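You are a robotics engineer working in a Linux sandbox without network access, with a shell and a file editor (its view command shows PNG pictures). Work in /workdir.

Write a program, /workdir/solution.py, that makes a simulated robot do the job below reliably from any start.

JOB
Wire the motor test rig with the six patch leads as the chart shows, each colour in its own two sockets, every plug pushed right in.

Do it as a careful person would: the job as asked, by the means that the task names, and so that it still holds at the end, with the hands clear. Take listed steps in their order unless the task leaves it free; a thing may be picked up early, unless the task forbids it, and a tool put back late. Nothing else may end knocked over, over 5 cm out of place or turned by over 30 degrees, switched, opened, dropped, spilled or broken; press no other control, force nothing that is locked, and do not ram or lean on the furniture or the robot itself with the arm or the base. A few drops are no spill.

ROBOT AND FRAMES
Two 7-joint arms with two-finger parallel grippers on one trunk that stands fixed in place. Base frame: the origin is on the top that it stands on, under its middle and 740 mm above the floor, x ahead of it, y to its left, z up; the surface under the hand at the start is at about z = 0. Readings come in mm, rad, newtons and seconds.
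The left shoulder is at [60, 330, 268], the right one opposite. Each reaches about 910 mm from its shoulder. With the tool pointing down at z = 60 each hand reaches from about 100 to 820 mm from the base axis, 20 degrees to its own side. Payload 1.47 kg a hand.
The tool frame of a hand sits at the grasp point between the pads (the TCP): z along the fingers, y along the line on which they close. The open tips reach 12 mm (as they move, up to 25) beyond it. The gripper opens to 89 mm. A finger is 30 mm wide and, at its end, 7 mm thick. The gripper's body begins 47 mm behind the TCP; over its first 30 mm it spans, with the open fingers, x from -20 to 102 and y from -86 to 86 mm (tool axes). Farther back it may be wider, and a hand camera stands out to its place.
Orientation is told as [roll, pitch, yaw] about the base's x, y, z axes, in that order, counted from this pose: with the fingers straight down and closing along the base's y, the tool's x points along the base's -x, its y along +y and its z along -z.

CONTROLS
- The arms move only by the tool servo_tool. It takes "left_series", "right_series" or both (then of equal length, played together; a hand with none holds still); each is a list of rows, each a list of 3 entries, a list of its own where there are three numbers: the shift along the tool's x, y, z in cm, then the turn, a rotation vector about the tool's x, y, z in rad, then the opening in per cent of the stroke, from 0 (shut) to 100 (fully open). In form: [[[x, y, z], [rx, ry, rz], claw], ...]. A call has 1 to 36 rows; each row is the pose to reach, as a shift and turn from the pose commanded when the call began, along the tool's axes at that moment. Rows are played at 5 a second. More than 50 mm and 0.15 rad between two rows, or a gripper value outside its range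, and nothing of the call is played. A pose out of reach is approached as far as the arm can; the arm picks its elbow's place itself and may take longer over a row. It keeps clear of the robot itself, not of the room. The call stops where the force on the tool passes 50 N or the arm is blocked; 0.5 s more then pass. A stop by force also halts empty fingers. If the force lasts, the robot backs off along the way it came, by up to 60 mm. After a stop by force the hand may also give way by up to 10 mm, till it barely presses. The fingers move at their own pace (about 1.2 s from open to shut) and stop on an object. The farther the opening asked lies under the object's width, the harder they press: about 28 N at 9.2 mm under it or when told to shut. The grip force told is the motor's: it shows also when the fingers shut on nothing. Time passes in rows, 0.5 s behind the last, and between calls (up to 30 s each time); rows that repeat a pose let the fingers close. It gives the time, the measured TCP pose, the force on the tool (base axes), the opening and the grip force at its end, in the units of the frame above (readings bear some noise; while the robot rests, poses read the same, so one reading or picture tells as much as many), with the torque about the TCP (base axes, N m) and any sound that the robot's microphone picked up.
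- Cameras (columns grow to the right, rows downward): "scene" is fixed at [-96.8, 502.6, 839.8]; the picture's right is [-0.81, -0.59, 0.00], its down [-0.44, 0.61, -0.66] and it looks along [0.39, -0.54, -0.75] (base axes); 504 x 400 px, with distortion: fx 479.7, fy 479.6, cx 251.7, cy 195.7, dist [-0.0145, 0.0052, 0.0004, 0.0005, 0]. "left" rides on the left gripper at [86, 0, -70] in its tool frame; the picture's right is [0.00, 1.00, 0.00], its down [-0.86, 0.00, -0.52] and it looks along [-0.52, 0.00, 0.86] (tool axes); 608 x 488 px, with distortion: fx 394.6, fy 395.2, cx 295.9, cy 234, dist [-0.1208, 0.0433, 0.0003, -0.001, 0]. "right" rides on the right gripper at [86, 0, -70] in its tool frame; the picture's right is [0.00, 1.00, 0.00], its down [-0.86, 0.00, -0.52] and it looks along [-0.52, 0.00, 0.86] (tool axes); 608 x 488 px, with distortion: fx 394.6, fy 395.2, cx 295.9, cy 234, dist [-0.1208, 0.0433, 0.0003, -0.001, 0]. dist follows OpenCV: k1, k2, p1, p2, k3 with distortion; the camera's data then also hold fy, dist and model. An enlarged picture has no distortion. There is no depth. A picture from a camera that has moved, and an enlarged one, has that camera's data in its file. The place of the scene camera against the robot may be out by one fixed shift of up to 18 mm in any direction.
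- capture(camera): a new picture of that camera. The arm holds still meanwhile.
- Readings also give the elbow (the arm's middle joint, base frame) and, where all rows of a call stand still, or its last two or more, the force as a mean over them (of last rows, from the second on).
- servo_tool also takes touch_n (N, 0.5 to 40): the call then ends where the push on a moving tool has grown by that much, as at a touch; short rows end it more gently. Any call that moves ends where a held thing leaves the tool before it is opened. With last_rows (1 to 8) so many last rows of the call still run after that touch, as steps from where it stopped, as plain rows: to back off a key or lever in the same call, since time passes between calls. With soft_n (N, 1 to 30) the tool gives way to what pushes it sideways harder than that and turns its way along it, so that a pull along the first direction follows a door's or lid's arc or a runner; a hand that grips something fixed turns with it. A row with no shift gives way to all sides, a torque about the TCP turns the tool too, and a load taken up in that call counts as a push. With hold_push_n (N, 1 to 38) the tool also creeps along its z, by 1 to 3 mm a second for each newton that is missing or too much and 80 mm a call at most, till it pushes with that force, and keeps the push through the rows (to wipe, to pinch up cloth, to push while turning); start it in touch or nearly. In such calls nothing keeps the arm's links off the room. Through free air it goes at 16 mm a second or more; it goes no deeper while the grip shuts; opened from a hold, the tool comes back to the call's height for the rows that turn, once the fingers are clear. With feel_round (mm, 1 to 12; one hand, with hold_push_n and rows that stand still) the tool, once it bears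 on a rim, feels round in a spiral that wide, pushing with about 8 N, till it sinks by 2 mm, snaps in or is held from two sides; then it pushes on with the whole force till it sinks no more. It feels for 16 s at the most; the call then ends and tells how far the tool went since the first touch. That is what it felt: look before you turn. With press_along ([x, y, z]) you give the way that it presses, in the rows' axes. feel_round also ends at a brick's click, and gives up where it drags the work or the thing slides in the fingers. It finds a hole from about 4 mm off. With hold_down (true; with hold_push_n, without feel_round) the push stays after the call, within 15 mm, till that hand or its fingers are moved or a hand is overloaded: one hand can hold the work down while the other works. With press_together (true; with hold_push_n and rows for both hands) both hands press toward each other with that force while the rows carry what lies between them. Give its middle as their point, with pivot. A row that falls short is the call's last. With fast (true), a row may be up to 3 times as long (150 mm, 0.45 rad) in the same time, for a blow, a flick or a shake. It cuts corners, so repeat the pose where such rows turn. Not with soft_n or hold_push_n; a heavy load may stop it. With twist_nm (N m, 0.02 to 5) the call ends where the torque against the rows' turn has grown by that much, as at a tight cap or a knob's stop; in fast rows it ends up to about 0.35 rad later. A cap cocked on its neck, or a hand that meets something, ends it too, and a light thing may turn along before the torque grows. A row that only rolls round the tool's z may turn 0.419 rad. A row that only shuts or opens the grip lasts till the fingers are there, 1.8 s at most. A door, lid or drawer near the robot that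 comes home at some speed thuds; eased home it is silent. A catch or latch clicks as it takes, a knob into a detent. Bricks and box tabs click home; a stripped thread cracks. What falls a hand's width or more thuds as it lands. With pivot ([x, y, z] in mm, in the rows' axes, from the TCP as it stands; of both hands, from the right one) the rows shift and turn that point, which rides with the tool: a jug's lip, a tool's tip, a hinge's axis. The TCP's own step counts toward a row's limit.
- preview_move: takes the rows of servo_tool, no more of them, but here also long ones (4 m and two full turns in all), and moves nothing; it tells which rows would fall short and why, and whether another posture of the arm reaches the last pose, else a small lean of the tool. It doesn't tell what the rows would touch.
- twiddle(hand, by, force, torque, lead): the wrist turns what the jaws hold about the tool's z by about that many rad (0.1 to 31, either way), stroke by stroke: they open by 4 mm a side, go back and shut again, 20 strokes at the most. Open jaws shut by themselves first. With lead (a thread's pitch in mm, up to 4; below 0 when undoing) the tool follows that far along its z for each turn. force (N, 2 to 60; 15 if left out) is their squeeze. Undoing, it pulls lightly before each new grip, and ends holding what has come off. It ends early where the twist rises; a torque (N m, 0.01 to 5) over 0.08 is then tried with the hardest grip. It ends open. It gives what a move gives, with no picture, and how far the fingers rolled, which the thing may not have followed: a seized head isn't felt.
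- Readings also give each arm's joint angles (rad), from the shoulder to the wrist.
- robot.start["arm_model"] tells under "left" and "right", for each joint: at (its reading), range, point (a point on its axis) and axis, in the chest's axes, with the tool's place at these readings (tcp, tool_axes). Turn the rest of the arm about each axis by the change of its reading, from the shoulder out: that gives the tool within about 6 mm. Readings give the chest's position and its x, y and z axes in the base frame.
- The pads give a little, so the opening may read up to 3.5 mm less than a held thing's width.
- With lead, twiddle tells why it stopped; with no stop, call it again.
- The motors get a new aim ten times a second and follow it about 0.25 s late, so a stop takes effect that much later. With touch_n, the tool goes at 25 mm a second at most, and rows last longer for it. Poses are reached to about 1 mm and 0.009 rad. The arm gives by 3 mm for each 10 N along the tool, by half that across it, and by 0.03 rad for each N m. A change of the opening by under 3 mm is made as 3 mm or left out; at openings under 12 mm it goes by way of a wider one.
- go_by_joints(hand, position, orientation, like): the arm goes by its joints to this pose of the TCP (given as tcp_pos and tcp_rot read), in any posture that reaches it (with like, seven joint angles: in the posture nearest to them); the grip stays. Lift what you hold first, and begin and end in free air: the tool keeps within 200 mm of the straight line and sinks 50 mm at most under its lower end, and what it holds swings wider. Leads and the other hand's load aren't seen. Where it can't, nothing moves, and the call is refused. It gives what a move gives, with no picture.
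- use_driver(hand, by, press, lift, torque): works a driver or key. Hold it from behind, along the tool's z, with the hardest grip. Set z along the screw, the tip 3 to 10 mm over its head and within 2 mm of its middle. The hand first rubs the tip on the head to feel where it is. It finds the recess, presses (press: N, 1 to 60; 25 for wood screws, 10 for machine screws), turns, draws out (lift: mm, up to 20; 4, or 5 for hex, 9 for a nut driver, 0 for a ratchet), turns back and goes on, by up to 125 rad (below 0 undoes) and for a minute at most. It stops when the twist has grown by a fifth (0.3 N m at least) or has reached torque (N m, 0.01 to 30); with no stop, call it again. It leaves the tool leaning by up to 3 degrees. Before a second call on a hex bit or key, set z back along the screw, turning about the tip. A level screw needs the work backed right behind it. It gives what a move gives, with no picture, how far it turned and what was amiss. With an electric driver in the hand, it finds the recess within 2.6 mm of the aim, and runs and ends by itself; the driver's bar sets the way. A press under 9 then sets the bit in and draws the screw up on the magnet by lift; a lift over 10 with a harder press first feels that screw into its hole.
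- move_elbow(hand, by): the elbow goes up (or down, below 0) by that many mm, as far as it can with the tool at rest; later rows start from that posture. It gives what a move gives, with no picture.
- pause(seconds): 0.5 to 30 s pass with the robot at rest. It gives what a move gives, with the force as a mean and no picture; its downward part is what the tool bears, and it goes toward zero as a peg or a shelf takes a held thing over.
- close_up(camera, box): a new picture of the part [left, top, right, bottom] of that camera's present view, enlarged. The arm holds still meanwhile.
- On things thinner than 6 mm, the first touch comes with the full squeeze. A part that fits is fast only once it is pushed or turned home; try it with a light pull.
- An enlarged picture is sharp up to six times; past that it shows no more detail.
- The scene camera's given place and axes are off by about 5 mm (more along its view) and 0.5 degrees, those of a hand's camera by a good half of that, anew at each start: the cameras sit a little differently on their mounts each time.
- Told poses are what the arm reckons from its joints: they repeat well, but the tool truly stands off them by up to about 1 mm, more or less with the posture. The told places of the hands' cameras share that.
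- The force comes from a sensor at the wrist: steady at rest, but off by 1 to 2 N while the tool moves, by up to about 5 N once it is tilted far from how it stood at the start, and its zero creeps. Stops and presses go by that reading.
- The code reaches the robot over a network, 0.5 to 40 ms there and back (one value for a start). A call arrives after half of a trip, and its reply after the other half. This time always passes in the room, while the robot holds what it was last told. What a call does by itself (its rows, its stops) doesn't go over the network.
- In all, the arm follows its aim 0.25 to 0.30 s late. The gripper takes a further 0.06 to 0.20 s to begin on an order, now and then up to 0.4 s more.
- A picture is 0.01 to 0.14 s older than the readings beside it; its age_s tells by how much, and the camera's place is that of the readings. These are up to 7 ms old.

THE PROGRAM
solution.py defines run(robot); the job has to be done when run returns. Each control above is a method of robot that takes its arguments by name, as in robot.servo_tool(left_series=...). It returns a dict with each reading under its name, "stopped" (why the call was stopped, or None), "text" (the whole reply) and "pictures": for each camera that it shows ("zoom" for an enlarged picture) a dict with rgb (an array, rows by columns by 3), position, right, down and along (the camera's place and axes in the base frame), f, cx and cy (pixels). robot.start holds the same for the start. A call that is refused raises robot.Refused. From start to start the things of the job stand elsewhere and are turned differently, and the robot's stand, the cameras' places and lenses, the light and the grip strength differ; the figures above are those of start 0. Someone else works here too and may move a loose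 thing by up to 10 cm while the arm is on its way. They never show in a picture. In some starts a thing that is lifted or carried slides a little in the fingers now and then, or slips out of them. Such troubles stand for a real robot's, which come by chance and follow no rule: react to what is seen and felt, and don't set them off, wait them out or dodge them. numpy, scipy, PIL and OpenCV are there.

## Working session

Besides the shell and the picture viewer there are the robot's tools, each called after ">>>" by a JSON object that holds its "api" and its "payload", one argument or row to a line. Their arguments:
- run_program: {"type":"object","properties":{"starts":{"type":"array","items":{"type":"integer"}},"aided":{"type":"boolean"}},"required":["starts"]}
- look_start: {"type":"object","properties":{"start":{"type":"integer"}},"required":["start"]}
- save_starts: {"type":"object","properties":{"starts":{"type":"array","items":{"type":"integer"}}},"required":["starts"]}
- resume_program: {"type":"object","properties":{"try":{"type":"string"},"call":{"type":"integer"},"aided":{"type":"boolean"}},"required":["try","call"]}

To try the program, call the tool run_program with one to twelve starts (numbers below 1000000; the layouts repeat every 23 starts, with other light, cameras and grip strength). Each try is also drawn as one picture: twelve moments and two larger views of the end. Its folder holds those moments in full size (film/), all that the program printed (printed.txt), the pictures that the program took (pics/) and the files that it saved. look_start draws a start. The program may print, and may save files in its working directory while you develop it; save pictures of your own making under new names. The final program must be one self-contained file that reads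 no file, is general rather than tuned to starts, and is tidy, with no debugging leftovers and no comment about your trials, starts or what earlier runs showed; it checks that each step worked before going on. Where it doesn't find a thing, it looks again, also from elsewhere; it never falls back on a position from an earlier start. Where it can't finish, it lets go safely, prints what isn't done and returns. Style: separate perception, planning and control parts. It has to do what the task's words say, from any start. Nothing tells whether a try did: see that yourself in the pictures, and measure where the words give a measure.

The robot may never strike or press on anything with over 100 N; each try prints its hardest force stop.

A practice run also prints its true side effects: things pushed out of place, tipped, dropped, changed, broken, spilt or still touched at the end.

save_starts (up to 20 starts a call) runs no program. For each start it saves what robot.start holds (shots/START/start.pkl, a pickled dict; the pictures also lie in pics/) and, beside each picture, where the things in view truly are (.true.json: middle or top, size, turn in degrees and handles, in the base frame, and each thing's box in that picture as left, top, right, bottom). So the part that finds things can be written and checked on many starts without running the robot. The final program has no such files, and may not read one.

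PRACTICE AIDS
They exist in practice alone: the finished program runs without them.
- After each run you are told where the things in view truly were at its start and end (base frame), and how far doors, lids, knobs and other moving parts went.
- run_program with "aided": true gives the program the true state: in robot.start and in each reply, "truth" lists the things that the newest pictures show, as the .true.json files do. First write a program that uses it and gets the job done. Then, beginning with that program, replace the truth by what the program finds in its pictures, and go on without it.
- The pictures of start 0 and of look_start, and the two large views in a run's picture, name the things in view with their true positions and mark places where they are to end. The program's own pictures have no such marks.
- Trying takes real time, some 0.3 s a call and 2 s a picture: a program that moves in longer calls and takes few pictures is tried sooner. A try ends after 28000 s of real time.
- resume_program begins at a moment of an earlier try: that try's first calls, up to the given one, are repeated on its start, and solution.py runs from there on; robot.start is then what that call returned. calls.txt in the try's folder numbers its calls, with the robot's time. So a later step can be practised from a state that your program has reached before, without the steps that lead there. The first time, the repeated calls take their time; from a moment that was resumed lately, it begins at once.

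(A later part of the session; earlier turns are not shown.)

>>> {"api": "run_program", "payload": {
  "starts": [0,6,12,14],
  "aided": true
}}

```text
start 0: the program ran to its end; ended at 612 s after 385 calls; force stops 0; side effects: none; picture: runs/026_start0/film.png
truly, at the start (base frame, mm): red patch lead middle [272.0, 312.0, 24.0]; red banana plug middle [373.0, 315.0, 26.0], turned -178.0 degrees; black patch lead middle [406.0, 225.0, 17.0]; black banana plug middle [314.0, 255.0, 26.0], turned -5.0 degrees; black banana plug middle [472.0, 203.0, 6.0], turned -103.0 degrees; white patch lead middle [330.0, 285.0, 24.0]; white banana plug middle [230.0, 289.0, 24.0], turned 0.0 degrees; white banana plug middle [430.0, 289.0, 24.0], turned 180.0 degrees; yellow patch lead middle [330.0, -323.0, 24.0]; yellow banana plug middle [230.0, -319.0, 24.0], turned 0.0 degrees; yellow banana plug middle [430.0, -319.0, 24.0], turned 180.0 degrees; blue patch lead middle [356.0, -329.0, 26.0]; blue banana plug middle [304.0, -309.0, 26.0], turned 50.0 degrees; blue banana plug middle [351.0, -294.0, 26.0], turned -32.0 degrees; green patch lead middle [391.0, -347.0, 29.0]; green banana plug middle [293.0, -369.0, 27.0], turned 13.0 degrees
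truly, at the end (base frame, mm): red patch lead middle [352.0, 135.0, 49.0]; red banana plug middle [329.0, 213.0, 9.0], turned -44.0 degrees; red banana plug middle [380.0, 41.0, 51.0], turned 92.0 degrees; black patch lead middle [406.0, 225.0, 17.0]; black banana plug middle [314.0, 255.0, 26.0], turned -5.0 degrees; black banana plug middle [472.0, 203.0, 6.0], turned -103.0 degrees; white patch lead middle [330.0, 285.0, 24.0]; white banana plug middle [230.0, 289.0, 24.0], turned 0.0 degrees; white banana plug middle [430.0, 289.0, 24.0], turned 180.0 degrees; yellow patch lead middle [330.0, -323.0, 24.0]; yellow banana plug middle [230.0, -319.0, 24.0], turned 0.0 degrees; yellow banana plug middle [430.0, -319.0, 24.0], turned 180.0 degrees; blue patch lead middle [356.0, -329.0, 26.0]; blue banana plug middle [304.0, -309.0, 26.0], turned 50.0 degrees; blue banana plug middle [351.0, -294.0, 26.0], turned -32.0 degrees; green patch lead middle [391.0, -347.0, 29.0]
028 at [49.9 51.9 55.3] tilt 0 boot -0 score 0.74
[338 546s] press 4.4 False None [-5.   5.4 19.2] [-3.02, 3.17, 11.63] 
Setback: the left hand fell 8 mm and 0.00 rad short: None
[346 554s] measure red d029 at [49.8 51.7 55.2] tilt 0 boot -0 score 0.74
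[349 561s] press 4.5 False None [-4.5  3.4 18.8] [-2.93, 2.15, 11.42] 
Setback: the left hand fell 9 mm and 0.00 rad short: None
[357 569s] measure red d030 at [49.9 51.9 55.2] tilt 0 boot -0 score 0.73
[360 576s] press 4.6 False None [-5.6  4.4 18.9] [-3.25, 2.51, 11.41] 
Setback: the left hand fell 9 mm and 0.00 rad short: None
[368 584s] measure red d031 at [49.8 51.7 55.3] tilt 0 boot 0 score 0.74
[371 591s] press 4.7 False None [-5.2  5.3 19.3] [-3.21, 3.07, 12.38] 
Setback: the left hand fell 8 mm and 0.00 rad short: None
[379 600s] measure red d032 at [50.1 51.6 55.1] tilt 0 boot 0 score 0.74
[382 607s] press 4.5 False None [-4.4  3.9 18.2] [-2.86, 2.34, 11.06] 
Setback: the left hand fell 8 mm and 0.00 rad short: None
............................................................................................................................................................................................................................................................................................................................................................................................................................................................................................................................................................................................................................................................................................................................................................................................................................................................................................................................................................................................................................................................................................................................................................................................................................................................................................................................................................................................................................................................................................................................................................
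END 0 612

start 6: the program ran to its end; ended at 609 s after 374 calls; force stops 0; side effects: none; picture: runs/026_start6/film.png
truly, at the start (base frame, mm): red patch lead middle [335.0, 204.0, 29.0]; red banana plug middle [298.0, 205.0, 28.0], turned 92.0 degrees; red banana plug middle [351.0, 222.0, 29.0], turned 100.0 degrees; black patch lead middle [257.0, 139.0, 23.0]; black banana plug middle [161.0, 137.0, 7.0], turned 57.0 degrees; black banana plug middle [357.0, 128.0, 26.0], turned 176.0 degrees; white patch lead middle [255.0, 179.0, 23.0]; white banana plug middle [169.0, 176.0, 8.0], turned -56.0 degrees; white banana plug middle [355.0, 192.0, 28.0], turned -171.0 degrees; yellow patch lead middle [274.0, -404.0, 29.0]; yellow banana plug middle [190.0, -393.0, 7.0], turned -44.0 degrees; yellow banana plug middle [374.0, -400.0, 27.0], turned -175.0 degrees; blue patch lead middle [341.0, -426.0, 34.0]; blue banana plug middle [305.0, -415.0, 26.0], turned 22.0 degrees; blue banana plug middle [335.0, -384.0, 33.0], turned -134.0 degrees; green patch lead middle [267.0, -463.0, 30.0]
truly, at the end (base frame, mm): red patch lead middle [352.0, -25.0, 51.0]; red banana plug middle [380.0, -59.0, 51.0], turned 88.0 degrees; red banana plug middle [340.0, 11.0, 47.0], turned 88.0 degrees; black patch lead middle [257.0, 139.0, 23.0]; black banana plug middle [161.0, 137.0, 7.0], turned 57.0 degrees; black banana plug middle [357.0, 128.0, 26.0], turned 176.0 degrees; white patch lead middle [247.0, 214.0, 23.0]; white banana plug middle [347.0, 219.0, 26.0], turned -178.0 degrees; yellow patch lead middle [274.0, -404.0, 29.0]; yellow banana plug middle [190.0, -393.0, 7.0], turned -44.0 degrees; yellow banana plug middle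 [374.0, -400.0, 27.0], turned -175.0 degrees; blue patch lead middle [341.0, -425.0, 34.0]; blue banana plug middle [305.0, -415.0, 26.0], turned 22.0 degrees; blue banana plug middle [335.0, -384.0, 33.0], turned -134.0 degrees; green patch lead middle [238.0, -223.0, 47.0]; green banana plug middle [253.0, -160.0, 47.0], turned -178.0 degrees
 score 0.77
[327 548s] press 5.5 False None [-2.2  1.9 17. ] [-1.28, 1.13, 12.6] 
Setback: the right hand fell 8 mm and 0.01 rad short: None
[335 556s] measure green d030 at [ -17.6 -154.3   55.8] tilt 3 boot -3 score 0.63
[338 562s] press 5.2 False None [-6.8 -1.3 22.6] [-4.26, -0.67, 14.5] 
Setback: the right hand fell 10 mm and 0.00 rad short: None
[346 569s] measure green d031 at [ -18.3 -154.2   56. ] tilt 0 boot 0 score 0.75
[349 576s] press 4.8 False None [-5.3 -1.5 22. ] [-2.45, -1.11, 12.42] 
Setback: the right hand fell 9 mm and 0.00 rad short: None
[357 584s] measure green d032 at [ -18.1 -154.5   55.2] tilt 0 boot -0 score 0.72
[360 590s] press 4.5 False None [-5.3 -2.3 22.4] [-3.56, -1.4, 13.9] 
Setback: the right hand fell 9 mm and 0.01 rad short: None
[368 598s] measure green d033 at [ -17.2 -154.    54.9] tilt 5 boot -4 score 0.64
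[371 604s] press 4.2 False None [-6.1 -0.6 19.8] [-3.3, -0.81, 12.69] 
Setback: the right hand fell 8 mm and 0.01 rad short: None
............................................................................................................................................................................................................................................................................................................................................................................................................................................................................................................................................................................................................................................................................................................................................................................................................................................................................................................................................................................................................................................................................................................................................................................................................................................................................................................................................................................................................................................................................................................................................................
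END 0 609

start 12: the program ran to its end; ended at 607 s after 409 calls; force stops 0; side effects: none; picture: runs/026_start12/film.png
truly, at the start (base frame, mm): red patch lead middle [280.0, 79.0, 24.0]; red banana plug middle [180.0, 83.0, 24.0], turned 0.0 degrees; red banana plug middle [380.0, 83.0, 24.0], turned 180.0 degrees; black patch lead middle [345.0, 11.0, 22.0]; black banana plug middle [264.0, 13.0, 26.0], turned 93.0 degrees; black banana plug middle [428.0, -37.0, 19.0], turned 112.0 degrees; white patch lead middle [413.0, 44.0, 19.0]; white banana plug middle [314.0, 58.0, 26.0], turned -12.0 degrees; white banana plug middle [486.0, 58.0, 6.0], turned -34.0 degrees; yellow patch lead middle [265.0, -649.0, 18.0]; yellow banana plug middle [211.0, -688.0, 6.0], turned -110.0 degrees; yellow banana plug middle [305.0, -586.0, 26.0], turned 9.0 degrees; blue patch lead middle [278.0, -557.0, 24.0]; blue banana plug middle [251.0, -557.0, 25.0], turned 120.0 degrees; blue banana plug middle [304.0, -542.0, 26.0], turned 8.0 degrees; green patch lead middle [182.0, -617.0, 23.0]
truly, at the end (base frame, mm): red patch lead middle [357.0, -169.0, 46.0]; red banana plug middle [319.0, -241.0, 48.0], turned 44.0 degrees; red banana plug middle [306.0, -112.0, 51.0], turned -14.0 degrees; black patch lead middle [345.0, 11.0, 22.0]; black banana plug middle [264.0, 13.0, 26.0], turned 93.0 degrees; black banana plug middle [428.0, -37.0, 19.0], turned 112.0 degrees; white patch lead middle [413.0, 44.0, 19.0]; white banana plug middle [314.0, 58.0, 26.0], turned -13.0 degrees; white banana plug middle [486.0, 58.0, 6.0], turned -34.0 degrees; yellow patch lead middle [265.0, -649.0, 18.0]; yellow banana plug middle [211.0, -688.0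, 6.0], turned -110.0 degrees; yellow banana plug middle [305.0, -586.0, 26.0], turned 9.0 degrees; blue patch lead middle [278.0, -557.0, 24.0]; blue banana plug middle [251.0, -557.0, 25.0], turned 120.0 degrees; blue banana plug middle [304.0, -542.0, 26.0], turned 8.0 degrees; green patch lead middle [182.0, -617.0, 23.0]
 54.3] tilt 1 boot 1 score 0.76
[361 545s] press 4.0 False None [-4.3 -4.8 19. ] [-2.64, -2.78, 11.61] 
Setback: the right hand fell 8 mm and 0.01 rad short: None
[369 552s] measure red d030 at [ 21.8 154.   54.5] tilt 0 boot 0 score 0.75
[372 558s] press 4.3 False None [-5.  -4.2 19.4] [-2.9, -2.66, 11.96] 
Setback: the right hand fell 9 mm and 0.01 rad short: None
[380 566s] measure red d031 at [ 22.  154.   54.3] tilt 1 boot 0 score 0.75
[383 572s] press 4.4 False None [-5.5 -5.4 20.1] [-3.3, -3.09, 12.52] 
Setback: the right hand fell 8 mm and 0.01 rad short: None
[391 580s] measure red d032 at [ 21.7 154.1  54.3] tilt 1 boot 1 score 0.76
[394 586s] press 4.4 False None [-5.2 -4.7 19.4] [-3.15, -2.82, 11.81] 
Setback: the right hand fell 8 mm and 0.00 rad short: None
[402 594s] measure red d033 at [ 21.8 154.   54.7] tilt 1 boot 0 score 0.76
[405 600s] press 4.2 False None [-5.5 -5.5 20.3] [-3.25, -3.29, 12.23] 
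Setback: the right hand fell 8 mm and 0.01 rad short: None
............................................................................................................................................................................................................................................................................................................................................................................................................................................................................................................................................................................................................................................................................................................................................................................................................................................................................................................................................................................................................................................................................................................................................................................................................................................................................................................................................................................................................................................................................................................................................................
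END 0 606

start 14: the program ran to its end; ended at 610 s after 354 calls; force stops 0; side effects: none; picture: runs/026_start14/film.png
truly, at the start (base frame, mm): red patch lead middle [306.0, 3.0, 31.0]; red banana plug middle [297.0, 4.0, 32.0], turned 160.0 degrees; red banana plug middle [337.0, 33.0, 26.0], turned -150.0 degrees; black patch lead middle [218.0, -88.0, 3.0]; black banana plug middle [128.0, -92.0, 12.0], turned 49.0 degrees; black banana plug middle [317.0, -84.0, 15.0], turned -171.0 degrees; white patch lead middle [330.0, -15.0, 24.0]; white banana plug middle [230.0, -11.0, 24.0], turned 0.0 degrees; white banana plug middle [430.0, -11.0, 24.0], turned 180.0 degrees; yellow patch lead middle [330.0, -623.0, 24.0]; yellow banana plug middle [230.0, -619.0, 24.0], turned 0.0 degrees; yellow banana plug middle [430.0, -619.0, 24.0], turned 180.0 degrees; blue patch lead middle [122.0, -599.0, 11.0]; blue banana plug middle [44.0, -614.0, 10.0], turned -146.0 degrees; blue banana plug middle [218.0, -588.0, 25.0], turned -171.0 degrees; green patch lead middle [226.0, -669.0, 21.0]
truly, at the end (base frame, mm): red patch lead middle [306.0, 3.0, 31.0]; red banana plug middle [297.0, 4.0, 32.0], turned 160.0 degrees; red banana plug middle [337.0, 33.0, 26.0], turned -150.0 degrees; black patch lead middle [218.0, -88.0, 3.0]; black banana plug middle [128.0, -92.0, 12.0], turned 49.0 degrees; black banana plug middle [317.0, -84.0, 15.0], turned -171.0 degrees; white patch lead middle [330.0, -15.0, 24.0]; white banana plug middle [230.0, -11.0, 24.0], turned 0.0 degrees; white banana plug middle [430.0, -11.0, 24.0], turned 180.0 degrees; yellow patch lead middle [323.0, -295.0, 56.0]; yellow banana plug middle [325.0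, -219.0, 23.0], turned -121.0 degrees; yellow banana plug middle [377.0, -364.0, 51.0], turned 136.0 degrees; blue patch lead middle [176.0, -466.0, 23.0]; blue banana plug middle [144.0, -517.0, 16.0], turned -177.0 degrees; blue banana plug middle [249.0, -466.0, 51.0], turned 143.0 degrees; green patch lead middle [313.0, -562.0, 43.0]
7 score 0.76
[307 547s] press 10.5 False None [-2.3 -0.3 24.6] [-1.27, 0.1, 19.41] 
Setback: the right hand fell 11 mm and 0.01 rad short: None
[315 556s] measure green d034 at [ -18.5 -151.2   63.6] tilt 6 boot 4 score 0.77
[318 562s] press 6.3 False None [-3.5 -2.6 17.3] [-2.26, -1.53, 13.16] 
Setback: the right hand fell 8 mm and 0.01 rad short: None
[326 570s] measure green d035 at [ -18.2 -153.1   57.5] tilt 2 boot 1 score 0.75
[329 577s] press 6.1 False None [-7.2  2.4 24.5] [-4.7, 1.81, 15.73] 
Setback: the right hand fell 10 mm and 0.00 rad short: None
[337 584s] measure green d036 at [ -18.4 -153.4   56.4] tilt 1 boot 0 score 0.76
[340 591s] press 5.1 False None [-5.3  2.1 21.3] [-3.06, 1.07, 13.14] 
Setback: the right hand fell 9 mm and 0.00 rad short: None
[348 599s] measure green d037 at [ -18.  -153.5   55.9] tilt 1 boot 0 score 0.77
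[351 605s] press 4.9 False None [-4.8  1.6 19.5] [-2.91, 0.96, 11.88] 
Setback: the right hand fell 9 mm and 0.01 rad short: None
............................................................................................................................................................................................................................................................................................................................................................................................................................................................................................................................................................................................................................................................................................................................................................................................................................................................................................................................................................................................................................................................................................................................................................................................................................................................................................................................................................................................................................................................................................................................................................
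END 0 610
```

```bash
cd /workdir; wc -l src/*.py dev/main.py; cat dev/main.py dev/lim.py dev/mk.sh dev/rec.py; ls runs | tail -20
```

```text
   111 src/a_head.py
    51 src/a_station.py
    52 src/b_view.py
   137 src/c_rig.py
   255 src/d_plug.py
   190 src/e_leads.py
    79 src/e_tangle.py
    82 src/f_chart.py
   196 src/g_arm.py
    93 src/h_moves.py
   136 src/i_grasp.py
   244 src/j_carry.py
   111 src/k_control.py
   125 src/l_cell.py
   117 src/m_lookout.py
   111 src/n_handwork.py
   288 src/o_job.py
    32 dev/main.py
  2410 total
import traceback
_R=[None]; _n=[0]
def debug(*a, plug=None, views=(), rig=None):
    r=_R[0]; extra=''
    if plug is None and len(views):
        _n[0]+=1; cv2.imwrite(f'd{_n[0]:03d}_{a[0]}.jpg',cv2.resize(views[0].rgb[...,::-1],(400,320),interpolation=cv2.INTER_AREA)); extra=f'd{_n[0]:03d}'
    if plug is not None:
        _n[0]+=1; ims=[]
        for v in views:
            im=v.rgb[...,::-1].copy(); _,uv,n,l,parts=PlugFitter.outline(PlugFitter.__new__(PlugFitter),v,plug.origin[None],plug.frame[None],1.0)
            for p,w in zip(uv[0],l[0]):
                if w>0: cv2.circle(im,(int(round(p[0])),int(round(p[1]))),2,(0,255,0),-1)
            ims.append(cv2.resize(im,(400,320),interpolation=cv2.INTER_AREA))
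        cv2.imwrite(f'd{_n[0]:03d}_{a[0]}.jpg',np.hstack(ims))
        extra=f"d{_n[0]:03d} at {rig.to_local(plug.origin).round(1)} tilt {np.degrees(plug.tilt):.0f} boot {np.degrees(np.arcsin(plug.boot[2])):.0f} score {plug.score:.2f}"
    print(f"[{len(r.log)-1} {r.clock():.0f}s]",*[np.round(x,2) if isinstance(x,np.ndarray) else x for x in a],extra,flush=True)
Recorder.clock=lambda s: next(e[2]['clock'] for e in s.log[::-1] if not isinstance(e[2],str) and 'clock' in e[2])
_enl=Arms.enlarged
def _e(s,*a): s.last_view=_enl(s,*a); return s.last_view
Arms.enlarged=_e
def run(robot):
    r=_R[0]=Recorder(robot); job=None
    try:
        job=Job(r); job.prepare()
        pickle.dump((job.cell.rig.place,{h:c.errors for h,c in job.arms.calibrations.items()}),open('cal2.pkl','wb'))
        adv=job.step
        def limited():
            return adv() if r.clock()<LIMIT else False
        job.step=limited; job.wire()
        for h in HANDS: job.cell.park(h)
    except BaseException: print(traceback.format_exc()[-600:])
    print('.'*1500); print('END',len(job.seated) if job else None,round(r.clock())); r.save()
LIMIT=600
#!/bin/bash
cd /workdir; cat src/*.py dev/rec.py "$@" > solution.py; python3 -m py_compile solution.py && echo built

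import pickle, time
np.set_printoptions(precision=3, suppress=True, linewidth=200)
class Recorder:
    """Logs every call without the pixels."""
    def __init__(s, robot):
        s.robot, s.start, s.Refused, s.log = robot, robot.start, robot.Refused, []
        s.note('start', {}, robot.start)
    def note(s, name, kw, o):
        e = {k: v for k, v in o.items() if k not in ('pictures',)}
        e['pictures'] = {c: {k: v for k, v in p.items() if k != 'rgb'} for c, p in o.get('pictures', {}).items()}
        s.log.append((name, kw, e)); s.last = o
    def save(s): pickle.dump(s.log, open('log.pkl', 'wb'))
    def __getattr__(s, name):
        def call(**kw):
            try: o = getattr(s.robot, name)(**kw)
            except s.Refused as r:
                print('REFUSED', name, r); s.log.append((name, kw, str(r))); raise
            s.note(name, kw, o)
            if name == 'go_by_joints':
                d = np.abs(np.array(o[kw['hand'] + '_joint angles']) - kw['like']).max()
                if d > 0.2: print('swing off by', round(d, 2), np.array(kw['like']), np.array(o[kw['hand'] + '_joint angles']))
            return o
        return call
023_start0
023_start1
023_start10
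023_start11
023_start2
023_start3
023_start4
023_start5
023_start6
023_start7
023_start8
023_start9
024_start9
025_start0
025_start11
025_start6
026_start0
026_start12
026_start14
026_start6
```

```bash
cd /workdir; cat src/a_head.py src/a_station.py src/k_control.py src/l_cell.py
```

```text
import copy
import itertools

import cv2
import numpy as np
from scipy import ndimage
from scipy.optimize import least_squares, minimize
from scipy.spatial import cKDTree
from scipy.spatial.transform import Rotation

# ======================================================================
# Geometry helpers
# ======================================================================

HANDS = ("left", "right")
UP = np.array([0.0, 0.0, 1.0])
TOOL_DOWN = np.diag([-1.0, 1.0, -1.0])


def other_hand(hand):
    return HANDS[hand == "left"]


def unit(v):
    v = np.asarray(v, float)
    return v / (np.linalg.norm(v, axis=-1, keepdims=True) + 1e-12)


def turn(rotvec):
    return Rotation.from_rotvec(rotvec).as_matrix()


def turn_between(a, b):
    """Rotation vector, in the axes of frame a, that takes frame a to frame b."""
    return Rotation.from_matrix(a.swapaxes(-1, -2) @ b).as_rotvec()


def frames_of(poses):
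    """Tool frames of poses; a pose is x, y, z, roll, pitch, yaw."""
    angles = np.asarray(poses, float)[..., 3:]
    return Rotation.from_euler("xyz", angles.reshape(-1, 3)).as_matrix().reshape(angles.shape + (3,)) @ TOOL_DOWN


def pose_of(position, frame):
    return np.concatenate([position, Rotation.from_matrix(frame @ TOOL_DOWN).as_euler("xyz")], -1)


def carried(poses, points):
    """Where points that are given in the tool's axes are at each pose."""
    return np.asarray(points, float) @ frames_of(poses).swapaxes(-1, -2) + np.asarray(poses)[..., None, :3]


def pose_with(point, place, angles):
    """The pose of these angles that brings a point of the tool to a place."""
    place, angles = np.broadcast_arrays(np.asarray(place, float), np.asarray(angles, float))
    return np.concatenate([place - frames_of(np.concatenate([place, angles], -1)) @ point, angles], -1)


def shifted(pose, shift):
    return pose + np.concatenate([shift, np.zeros_like(shift)], -1)


def raised(pose, height):
    return shifted(pose, np.asarray(height, float)[..., None] * UP)


def straight_route(start, goal, step, turn_step=0.12):
    """Evenly spaced poses after `start` up to `goal`, along a straight line and the shortest turn."""
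    frame = frames_of(start)
    shift, spin = goal[:3] - start[:3], turn_between(frame, frames_of(goal))
    count = int(np.ceil(max(np.linalg.norm(shift) / step, np.linalg.norm(spin) / turn_step, 1e-6)))
    shares = np.arange(1, count + 1)[:, None] / count
    return pose_of(start[:3] + shares * shift, frame @ turn(shares * spin))


def heading(v):
    return np.arctan2(v[..., 1], v[..., 0])


def level(angle):
    return np.stack([np.cos(angle), np.sin(angle), 0.0 * angle], -1)


def wrap(angle):
    return (angle + np.pi) % (2 * np.pi) - np.pi


def lifted(xy, z):
    xy = np.asarray(xy, float)[..., :2]
    return np.concatenate([xy, np.broadcast_to(np.asarray(z, float)[..., None], xy.shape[:-1] + (1,))], -1)


def grid(*ticks):
    """All combinations of the ticks, one to a row."""
    return np.stack(np.meshgrid(*ticks, indexing="ij"), -1).reshape(-1, len(ticks)).astype(float)


def sample(image, uv):
    """Bilinear values of an image at pixel places of any shape."""
    flat = np.asarray(uv, np.float32).reshape(-1, 2)
    width = 1024
    padded = np.zeros((-(-len(flat) // width) * width, 2), np.float32)
    padded[:len(flat)] = flat
    out = cv2.remap(image, padded.reshape(-1, width, 2), None, cv2.INTER_LINEAR, borderMode=cv2.BORDER_REPLICATE)
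    return out.reshape((-1,) + image.shape[2:])[:len(flat)].reshape(np.shape(uv)[:-1] + image.shape[2:])


def corner_distance(a, b, c):
    """Signed distance from a solid, given the signed distances from three of its faces."""
    outside = np.sqrt(np.maximum(a, 0) ** 2 + np.maximum(b, 0) ** 2 + np.maximum(c, 0) ** 2)
    return outside + np.minimum(np.maximum(np.maximum(a, b), c), 0)

# ======================================================================
# The workstation, in the rig's own frame (origin on the table under the rig's middle)
# ======================================================================

PANEL_Z, RACK_Z, BOARD_Z = 42.0, 20.0, 10.0
SOCKETS = {
    "PULSE": (-78, 154), "0 V": (-28, 154), "+12 V": (22, 154),
    "GROUND": (-82, 52), "SPEED": (-82, 0), "OUT B": (-82, -52), "POWER": (-32, 52), "OUT A": (-32, -52),
    "IN": (50, 52), "OUT": (50, -52), "PLUS": (-78, -154), "MINUS": (-18, -154),
}
SOCKET_POINTS = lifted(np.array(list(SOCKETS.values())), PANEL_Z)
RING_RADIUS = 7.5

# Blocks that stand on the table: x from, x to, y from, y to, height.
MODULES = [(-111, 111, 105, 203, PANEL_Z), (-111, -5, -79, 79, PANEL_Z),
           (14, 111, -79, 79, PANEL_Z), (-111, 111, -203, -105, PANEL_Z)]
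RACKS = [(-124, 124, 242, 366, RACK_Z), (-124, 124, -366, -242, RACK_Z)]
BOARD = (-120, 120, -213, 213, BOARD_Z)
MOTOR = (53, 89, -188, -118, 78)
TRAY = (-135, 145, 400, 600, 26)
NEIGHBOURS = [(-150, 160, 600, 1500, 90), (160, 420, 380, 1500, 270)]
SURFACES = np.array(MODULES + RACKS + [BOARD, MOTOR], float)
BLOCKS = np.array(MODULES + RACKS + [BOARD, MOTOR, TRAY] + NEIGHBOURS, float)
SIDE_WALL_Y, BACK_WALL_X = -520.0, 410.0
TABLE_EDGE_X = -20.0  # in the base frame


def within(block, xy, margin=0.0):
    return ((xy[..., 0] > block[0] - margin) & (xy[..., 0] < block[1] + margin)
            & (xy[..., 1] > block[2] - margin) & (xy[..., 1] < block[3] + margin))


class Rig:
    """Where the rig stands in the base frame."""

    def __init__(self, x, y, yaw):
        self.place = np.array([x, y, yaw], float)
        self.origin, self.axes = np.array([x, y, 0.0]), turn(yaw * UP)
        self.sockets = dict(zip(SOCKETS, self.to_base(SOCKET_POINTS)))

    def to_base(self, points):
        return np.asarray(points, float) @ self.axes.T + self.origin

    def to_local(self, points):
        return (np.asarray(points, float) - self.origin) @ self.axes

    def height(self, points, margin=0.0):
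        """Height of the highest surface within `margin` of each point."""
        local = self.to_local(lifted(points, 0.0))
        return np.max([within(block, local, margin) * block[4] for block in SURFACES], 0)


# ======================================================================
# Control: the robot's tools, with the latest readings
# ======================================================================

STROKE = 89.0


class Setback(Exception):
    """A step didn't work; the job decides what to try next."""


class Arms:
    def __init__(self, robot):
        self.robot = robot
        self.kinematics = {hand: Kinematics(robot.start, hand) for hand in HANDS}
        self.calibrations = {hand: Calibration(self.kinematics[hand]) for hand in HANDS}
        self.told_poses, self.poses, self.joints, self.openings, self.forces = {}, {}, {}, {}, {}
        self._read(robot.start)
        self.claws = {hand: float(np.clip(100 * self.openings[hand] / STROKE, 0, 100)) for hand in HANDS}

    def _read(self, reply):
        for hand in HANDS:
            if hand + "_tcp_pos" in reply:
                self.told_poses[hand] = np.r_[reply[hand + "_tcp_pos"], reply[hand + "_tcp_rot"]]
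                self.joints[hand] = np.array(reply[hand + "_joint angles"], float)
                self.poses[hand] = self.calibrations[hand].pose(self.told_poses[hand], self.joints[hand])
                self.openings[hand] = reply[hand + "_opening"]
                self.forces[hand] = np.array(reply[hand + "_ft_force"], float)
        return reply

    def follow(self, hand, route, opening=None, **options):
        """Plays a route of closely spaced poses, and returns the last call's reply."""
        if opening is not None:
            self.claws[hand] = float(np.clip(100 * opening / STROKE, 0, 100))
        for first in range(0, len(route), 22):
            now, part = self.poses[hand], np.asarray(route[first:first + 22])
            frame = frames_of(now)
            shifts, turns = (part[:, :3] - now[:3]) @ frame / 10, turn_between(frame, frames_of(part))
            rows = [[shift.tolist(), spin.tolist(), self.claws[hand]] for shift, spin in zip(shifts, turns)]
            try:
                reply = self._read(self.robot.servo_tool(**{hand + "_series": rows}, **options))
            except self.robot.Refused as refusal:
                raise Setback(f"the {hand} arm refused a move: {refusal}") from refusal
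            if reply["stopped"]:
                break
        return reply

    def move(self, hand, goal, step=35.0, **options):
        """A straight move, in rows of `step` mm at most."""
        return self.follow(hand, straight_route(self.poses[hand], goal, step), **options)

    def reach(self, hand, route, tolerance=4.0, **options):
        """Plays a route through free air, and checks that the hand got to its end."""
        reply = self.follow(hand, route, **options)
        miss = np.linalg.norm(self.poses[hand][:3] - route[-1][:3])
        slant = np.linalg.norm(turn_between(frames_of(self.poses[hand]), frames_of(route[-1])))
        if miss > tolerance or slant > 0.05:
            raise Setback(f"the {hand} hand fell {miss:.0f} mm and {slant:.2f} rad short: {reply['stopped']}")

    def reach_through(self, hand, poses, step=30.0):
        """Goes through free air by way of the poses."""
        starts = [self.poses[hand], *poses]
        self.reach(hand, np.vstack([straight_route(a, b, step) for a, b in itertools.pairwise(starts)]))

    def set_opening(self, hand, opening):
        return self.follow(hand, [self.poses[hand]], opening)

    def swing(self, hand, joints):
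        """A straight move of the joints; a long or refused one is cut short. Returns its aim, or None."""
        start = self.joints[hand]
        longest = min(1.0, 1.7 / (np.abs(joints - start).max() + 1e-9))
        for share in (longest, longest / 2, longest / 4):
            aim = start + share * (joints - start)
            tcp, tool, _, _ = self.kinematics[hand].forward(aim[None])
            pose = pose_of(tcp[0], tool[0])
            try:
                reply = self._read(self.robot.go_by_joints(hand=hand, position=pose[:3].tolist(),
                                                           orientation=pose[3:].tolist(), like=aim.tolist()))
            except self.robot.Refused:
                continue
            if reply["stopped"]:
                raise Setback(f"the {hand} arm was stopped: {reply['stopped']}")
            return aim
        return None

    def picture(self, camera, box=None):
        if box is None:
            return self.robot.capture(camera=camera)["pictures"][camera]
        return self.robot.close_up(camera=camera, box=[int(round(edge)) for edge in box])["pictures"]["zoom"]

    def view(self, hand):
        return self.calibrations[hand].view(self.picture(hand), self.joints[hand])

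    def camera(self, hand):
        """The hand's camera as it stands now, without a new picture."""
        pose = self.told_poses[hand]
        right, down, along = (frames_of(pose) @ CAMERA_AXES).T
        place = dict(position=carried(pose, CAMERA_PLACE[None])[0], right=right, down=down, along=along)
        return self.calibrations[hand].view({**self.robot.start["pictures"][hand], **place}, self.joints[hand])

    def enlarged(self, hand, points, border):
        """An enlarged view of the points, with a border in mm round them."""
        points, camera = np.atleast_2d(points), self.camera(hand)
        uv = camera.project(points)
        pad = border * camera.px_per_mm(points.mean(0))
        low, high = uv.min(0) - pad, uv.max(0) + pad
        half = np.clip(((high - low) / camera.size).max(), 1 / 6, 1.0) * camera.size / 2
        centre = np.clip((low + high) / 2, half, camera.size - half)
        return self.calibrations[hand].view(self.picture(hand, np.r_[centre - half, centre + half]), self.joints[hand])


# ======================================================================
# Control: getting about the workstation and looking at things
# ======================================================================

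class Cell:
    """The two arms in their room."""

    def __init__(self, robot):
        self.arms = Arms(robot)
        self.rng = np.random.default_rng(0)
        self.parked = set()
        rig, lead = locate_rig([View(picture) for picture in robot.start["pictures"].values()])
        if lead < 1.2:
            rig, lead = locate_rig([View(self.arms.picture(camera)) for camera in ("scene",) + HANDS])
        if lead < 1.1:
            raise Setback("the rig is not to be seen")
        self.room = Room(rig, self.arms.kinematics, self.arms.joints)

    @property
    def rig(self):
        return self.room.rig

    def go(self, hand, goal):
        """Brings an arm through free air to a posture, or to one near it of the same pose. Tells whether it could."""
        path = []
        for _ in range(12):
            if np.abs(self.arms.joints[hand] - goal).max() < 0.01:
                return True
            path = path or free_path(self.room, hand, goal, self.rng)
            if not path:
                return False
            self.parked.discard(hand)
            aim = self.arms.swing(hand, path[0])
            if aim is None:
                return False
            off = np.abs(self.arms.joints[hand] - aim).max()
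            if np.allclose(aim, goal):
                return off < 0.3
            path = [] if off > 0.06 else path[int(np.allclose(aim, path[0])):]
        return False

    def go_to_best(self, hand, joints, costs):
        for k in np.argsort(costs)[:4]:
            if np.isfinite(costs[k]) and self.go(hand, joints[k]):
                return
        raise Setback(f"the {hand} arm has no way to get there")

    def park(self, hand):
        if hand not in self.parked:
            self.go_to_best(hand, *parking_choices(self.room, hand))
            self.parked.add(hand)

    def room_for(self, hand):
        return self.room if other_hand(hand) in self.parked else cleared_for(self.room, hand)

    def hands_for(self, point):
        """Both hands, the handier for a place first."""
        return sorted(HANDS, key=lambda hand: np.linalg.norm((point - self.arms.kinematics[hand].shoulder)[:2])
                      + 150 * (hand in self.parked))

    def aim_camera(self, points, distance, **wishes):
        """Brings the camera of either hand to look at some points, and returns that hand."""
        choices = []
        for hand in self.hands_for(np.atleast_2d(points).mean(0)):
            joints, costs = look_choices(self.room_for(hand), hand, points, distance, **wishes)
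            choices.append((costs.min(initial=np.inf) + 2.0 * len(choices), hand, joints, costs))
            if choices[0][0] < 5.0:
                break
        for _, hand, joints, costs in sorted(choices, key=lambda choice: choice[0]):
            try:
                self.park(other_hand(hand))
                self.go_to_best(hand, joints, costs)
                return hand
            except Setback:
                continue
        raise Setback("neither camera can be brought there")

    def sight_sockets_from_round_about(self, hand):
        """Looks at the sockets in widely different postures: (hand, joints, picture, sightings) for each look."""
        self.park(other_hand(hand))
        sockets = self.rig.to_base(SOCKET_POINTS)
        sockets = sockets[np.argsort(np.abs(sockets[:, 1] - self.arms.kinematics[hand].shoulder[1]))]
        groups, looks = (sockets[:6], sockets[3:9], sockets[6:]), []
        for number in range(15):
            toward = unit(0.45 * level(2.4 * number) - UP)
            joints, costs = look_choices(self.room, hand, groups[number % 3], 260.0, toward)
            for _, earlier, _, _ in looks:
                costs += 5.0 * np.exp(-((joints - earlier) ** 2).sum(1) / 3.0)
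            if len(looks) == 7 or costs.min(initial=np.inf) > 9.0:
                continue
            try:
                self.go_to_best(hand, joints, costs)
            except Setback:
                continue
            picture = self.arms.picture(hand)
            seen = sight_sockets(View(picture), self.rig)
            if len(seen) >= 5:
                looks.append((hand, self.arms.joints[hand], picture, seen))
        if len(looks) < 3:
            raise Setback(f"the {hand} camera doesn't find the sockets")
        return looks

    def calibrate(self):
        """Measures the rig's place and what the arms and their cameras are off by."""
        looks = [look for hand in HANDS for look in self.sight_sockets_from_round_about(hand)]
        rig, self.arms.calibrations, misfit = calibrate(looks, self.rig, self.arms.kinematics)
        debug("calib", rig.place, round(misfit, 2), [len(s[3]) for s in looks])
        if misfit > 2.0:
            raise Setback("the sockets seen don't fit the rig")
        self.room = Room(rig, self.arms.kinematics, self.arms.joints)

    def read_wiring(self):
        """Finds the chart, and reads from it the two sockets of each colour."""
        guess, views = Chart(self.rig.to_base([180.0, 0.0, 0.0]), self.rig.place[2]), []
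        points = guess.drawn(grid([-150, 0, 140], [-230, 0, 230]))
        for _ in range(4):
            views.append(self.arms.view(self.aim_camera(points, 480.0, toward=-guess.facing, unlike=views)))
            chart, share = locate_chart(views[-1], self.rig)
            wiring = read_chart(views[-1], chart) if share > 0.8 else None
            if wiring:
                self.room.chart = chart
                return wiring
        raise Setback("the chart can't be read")
```

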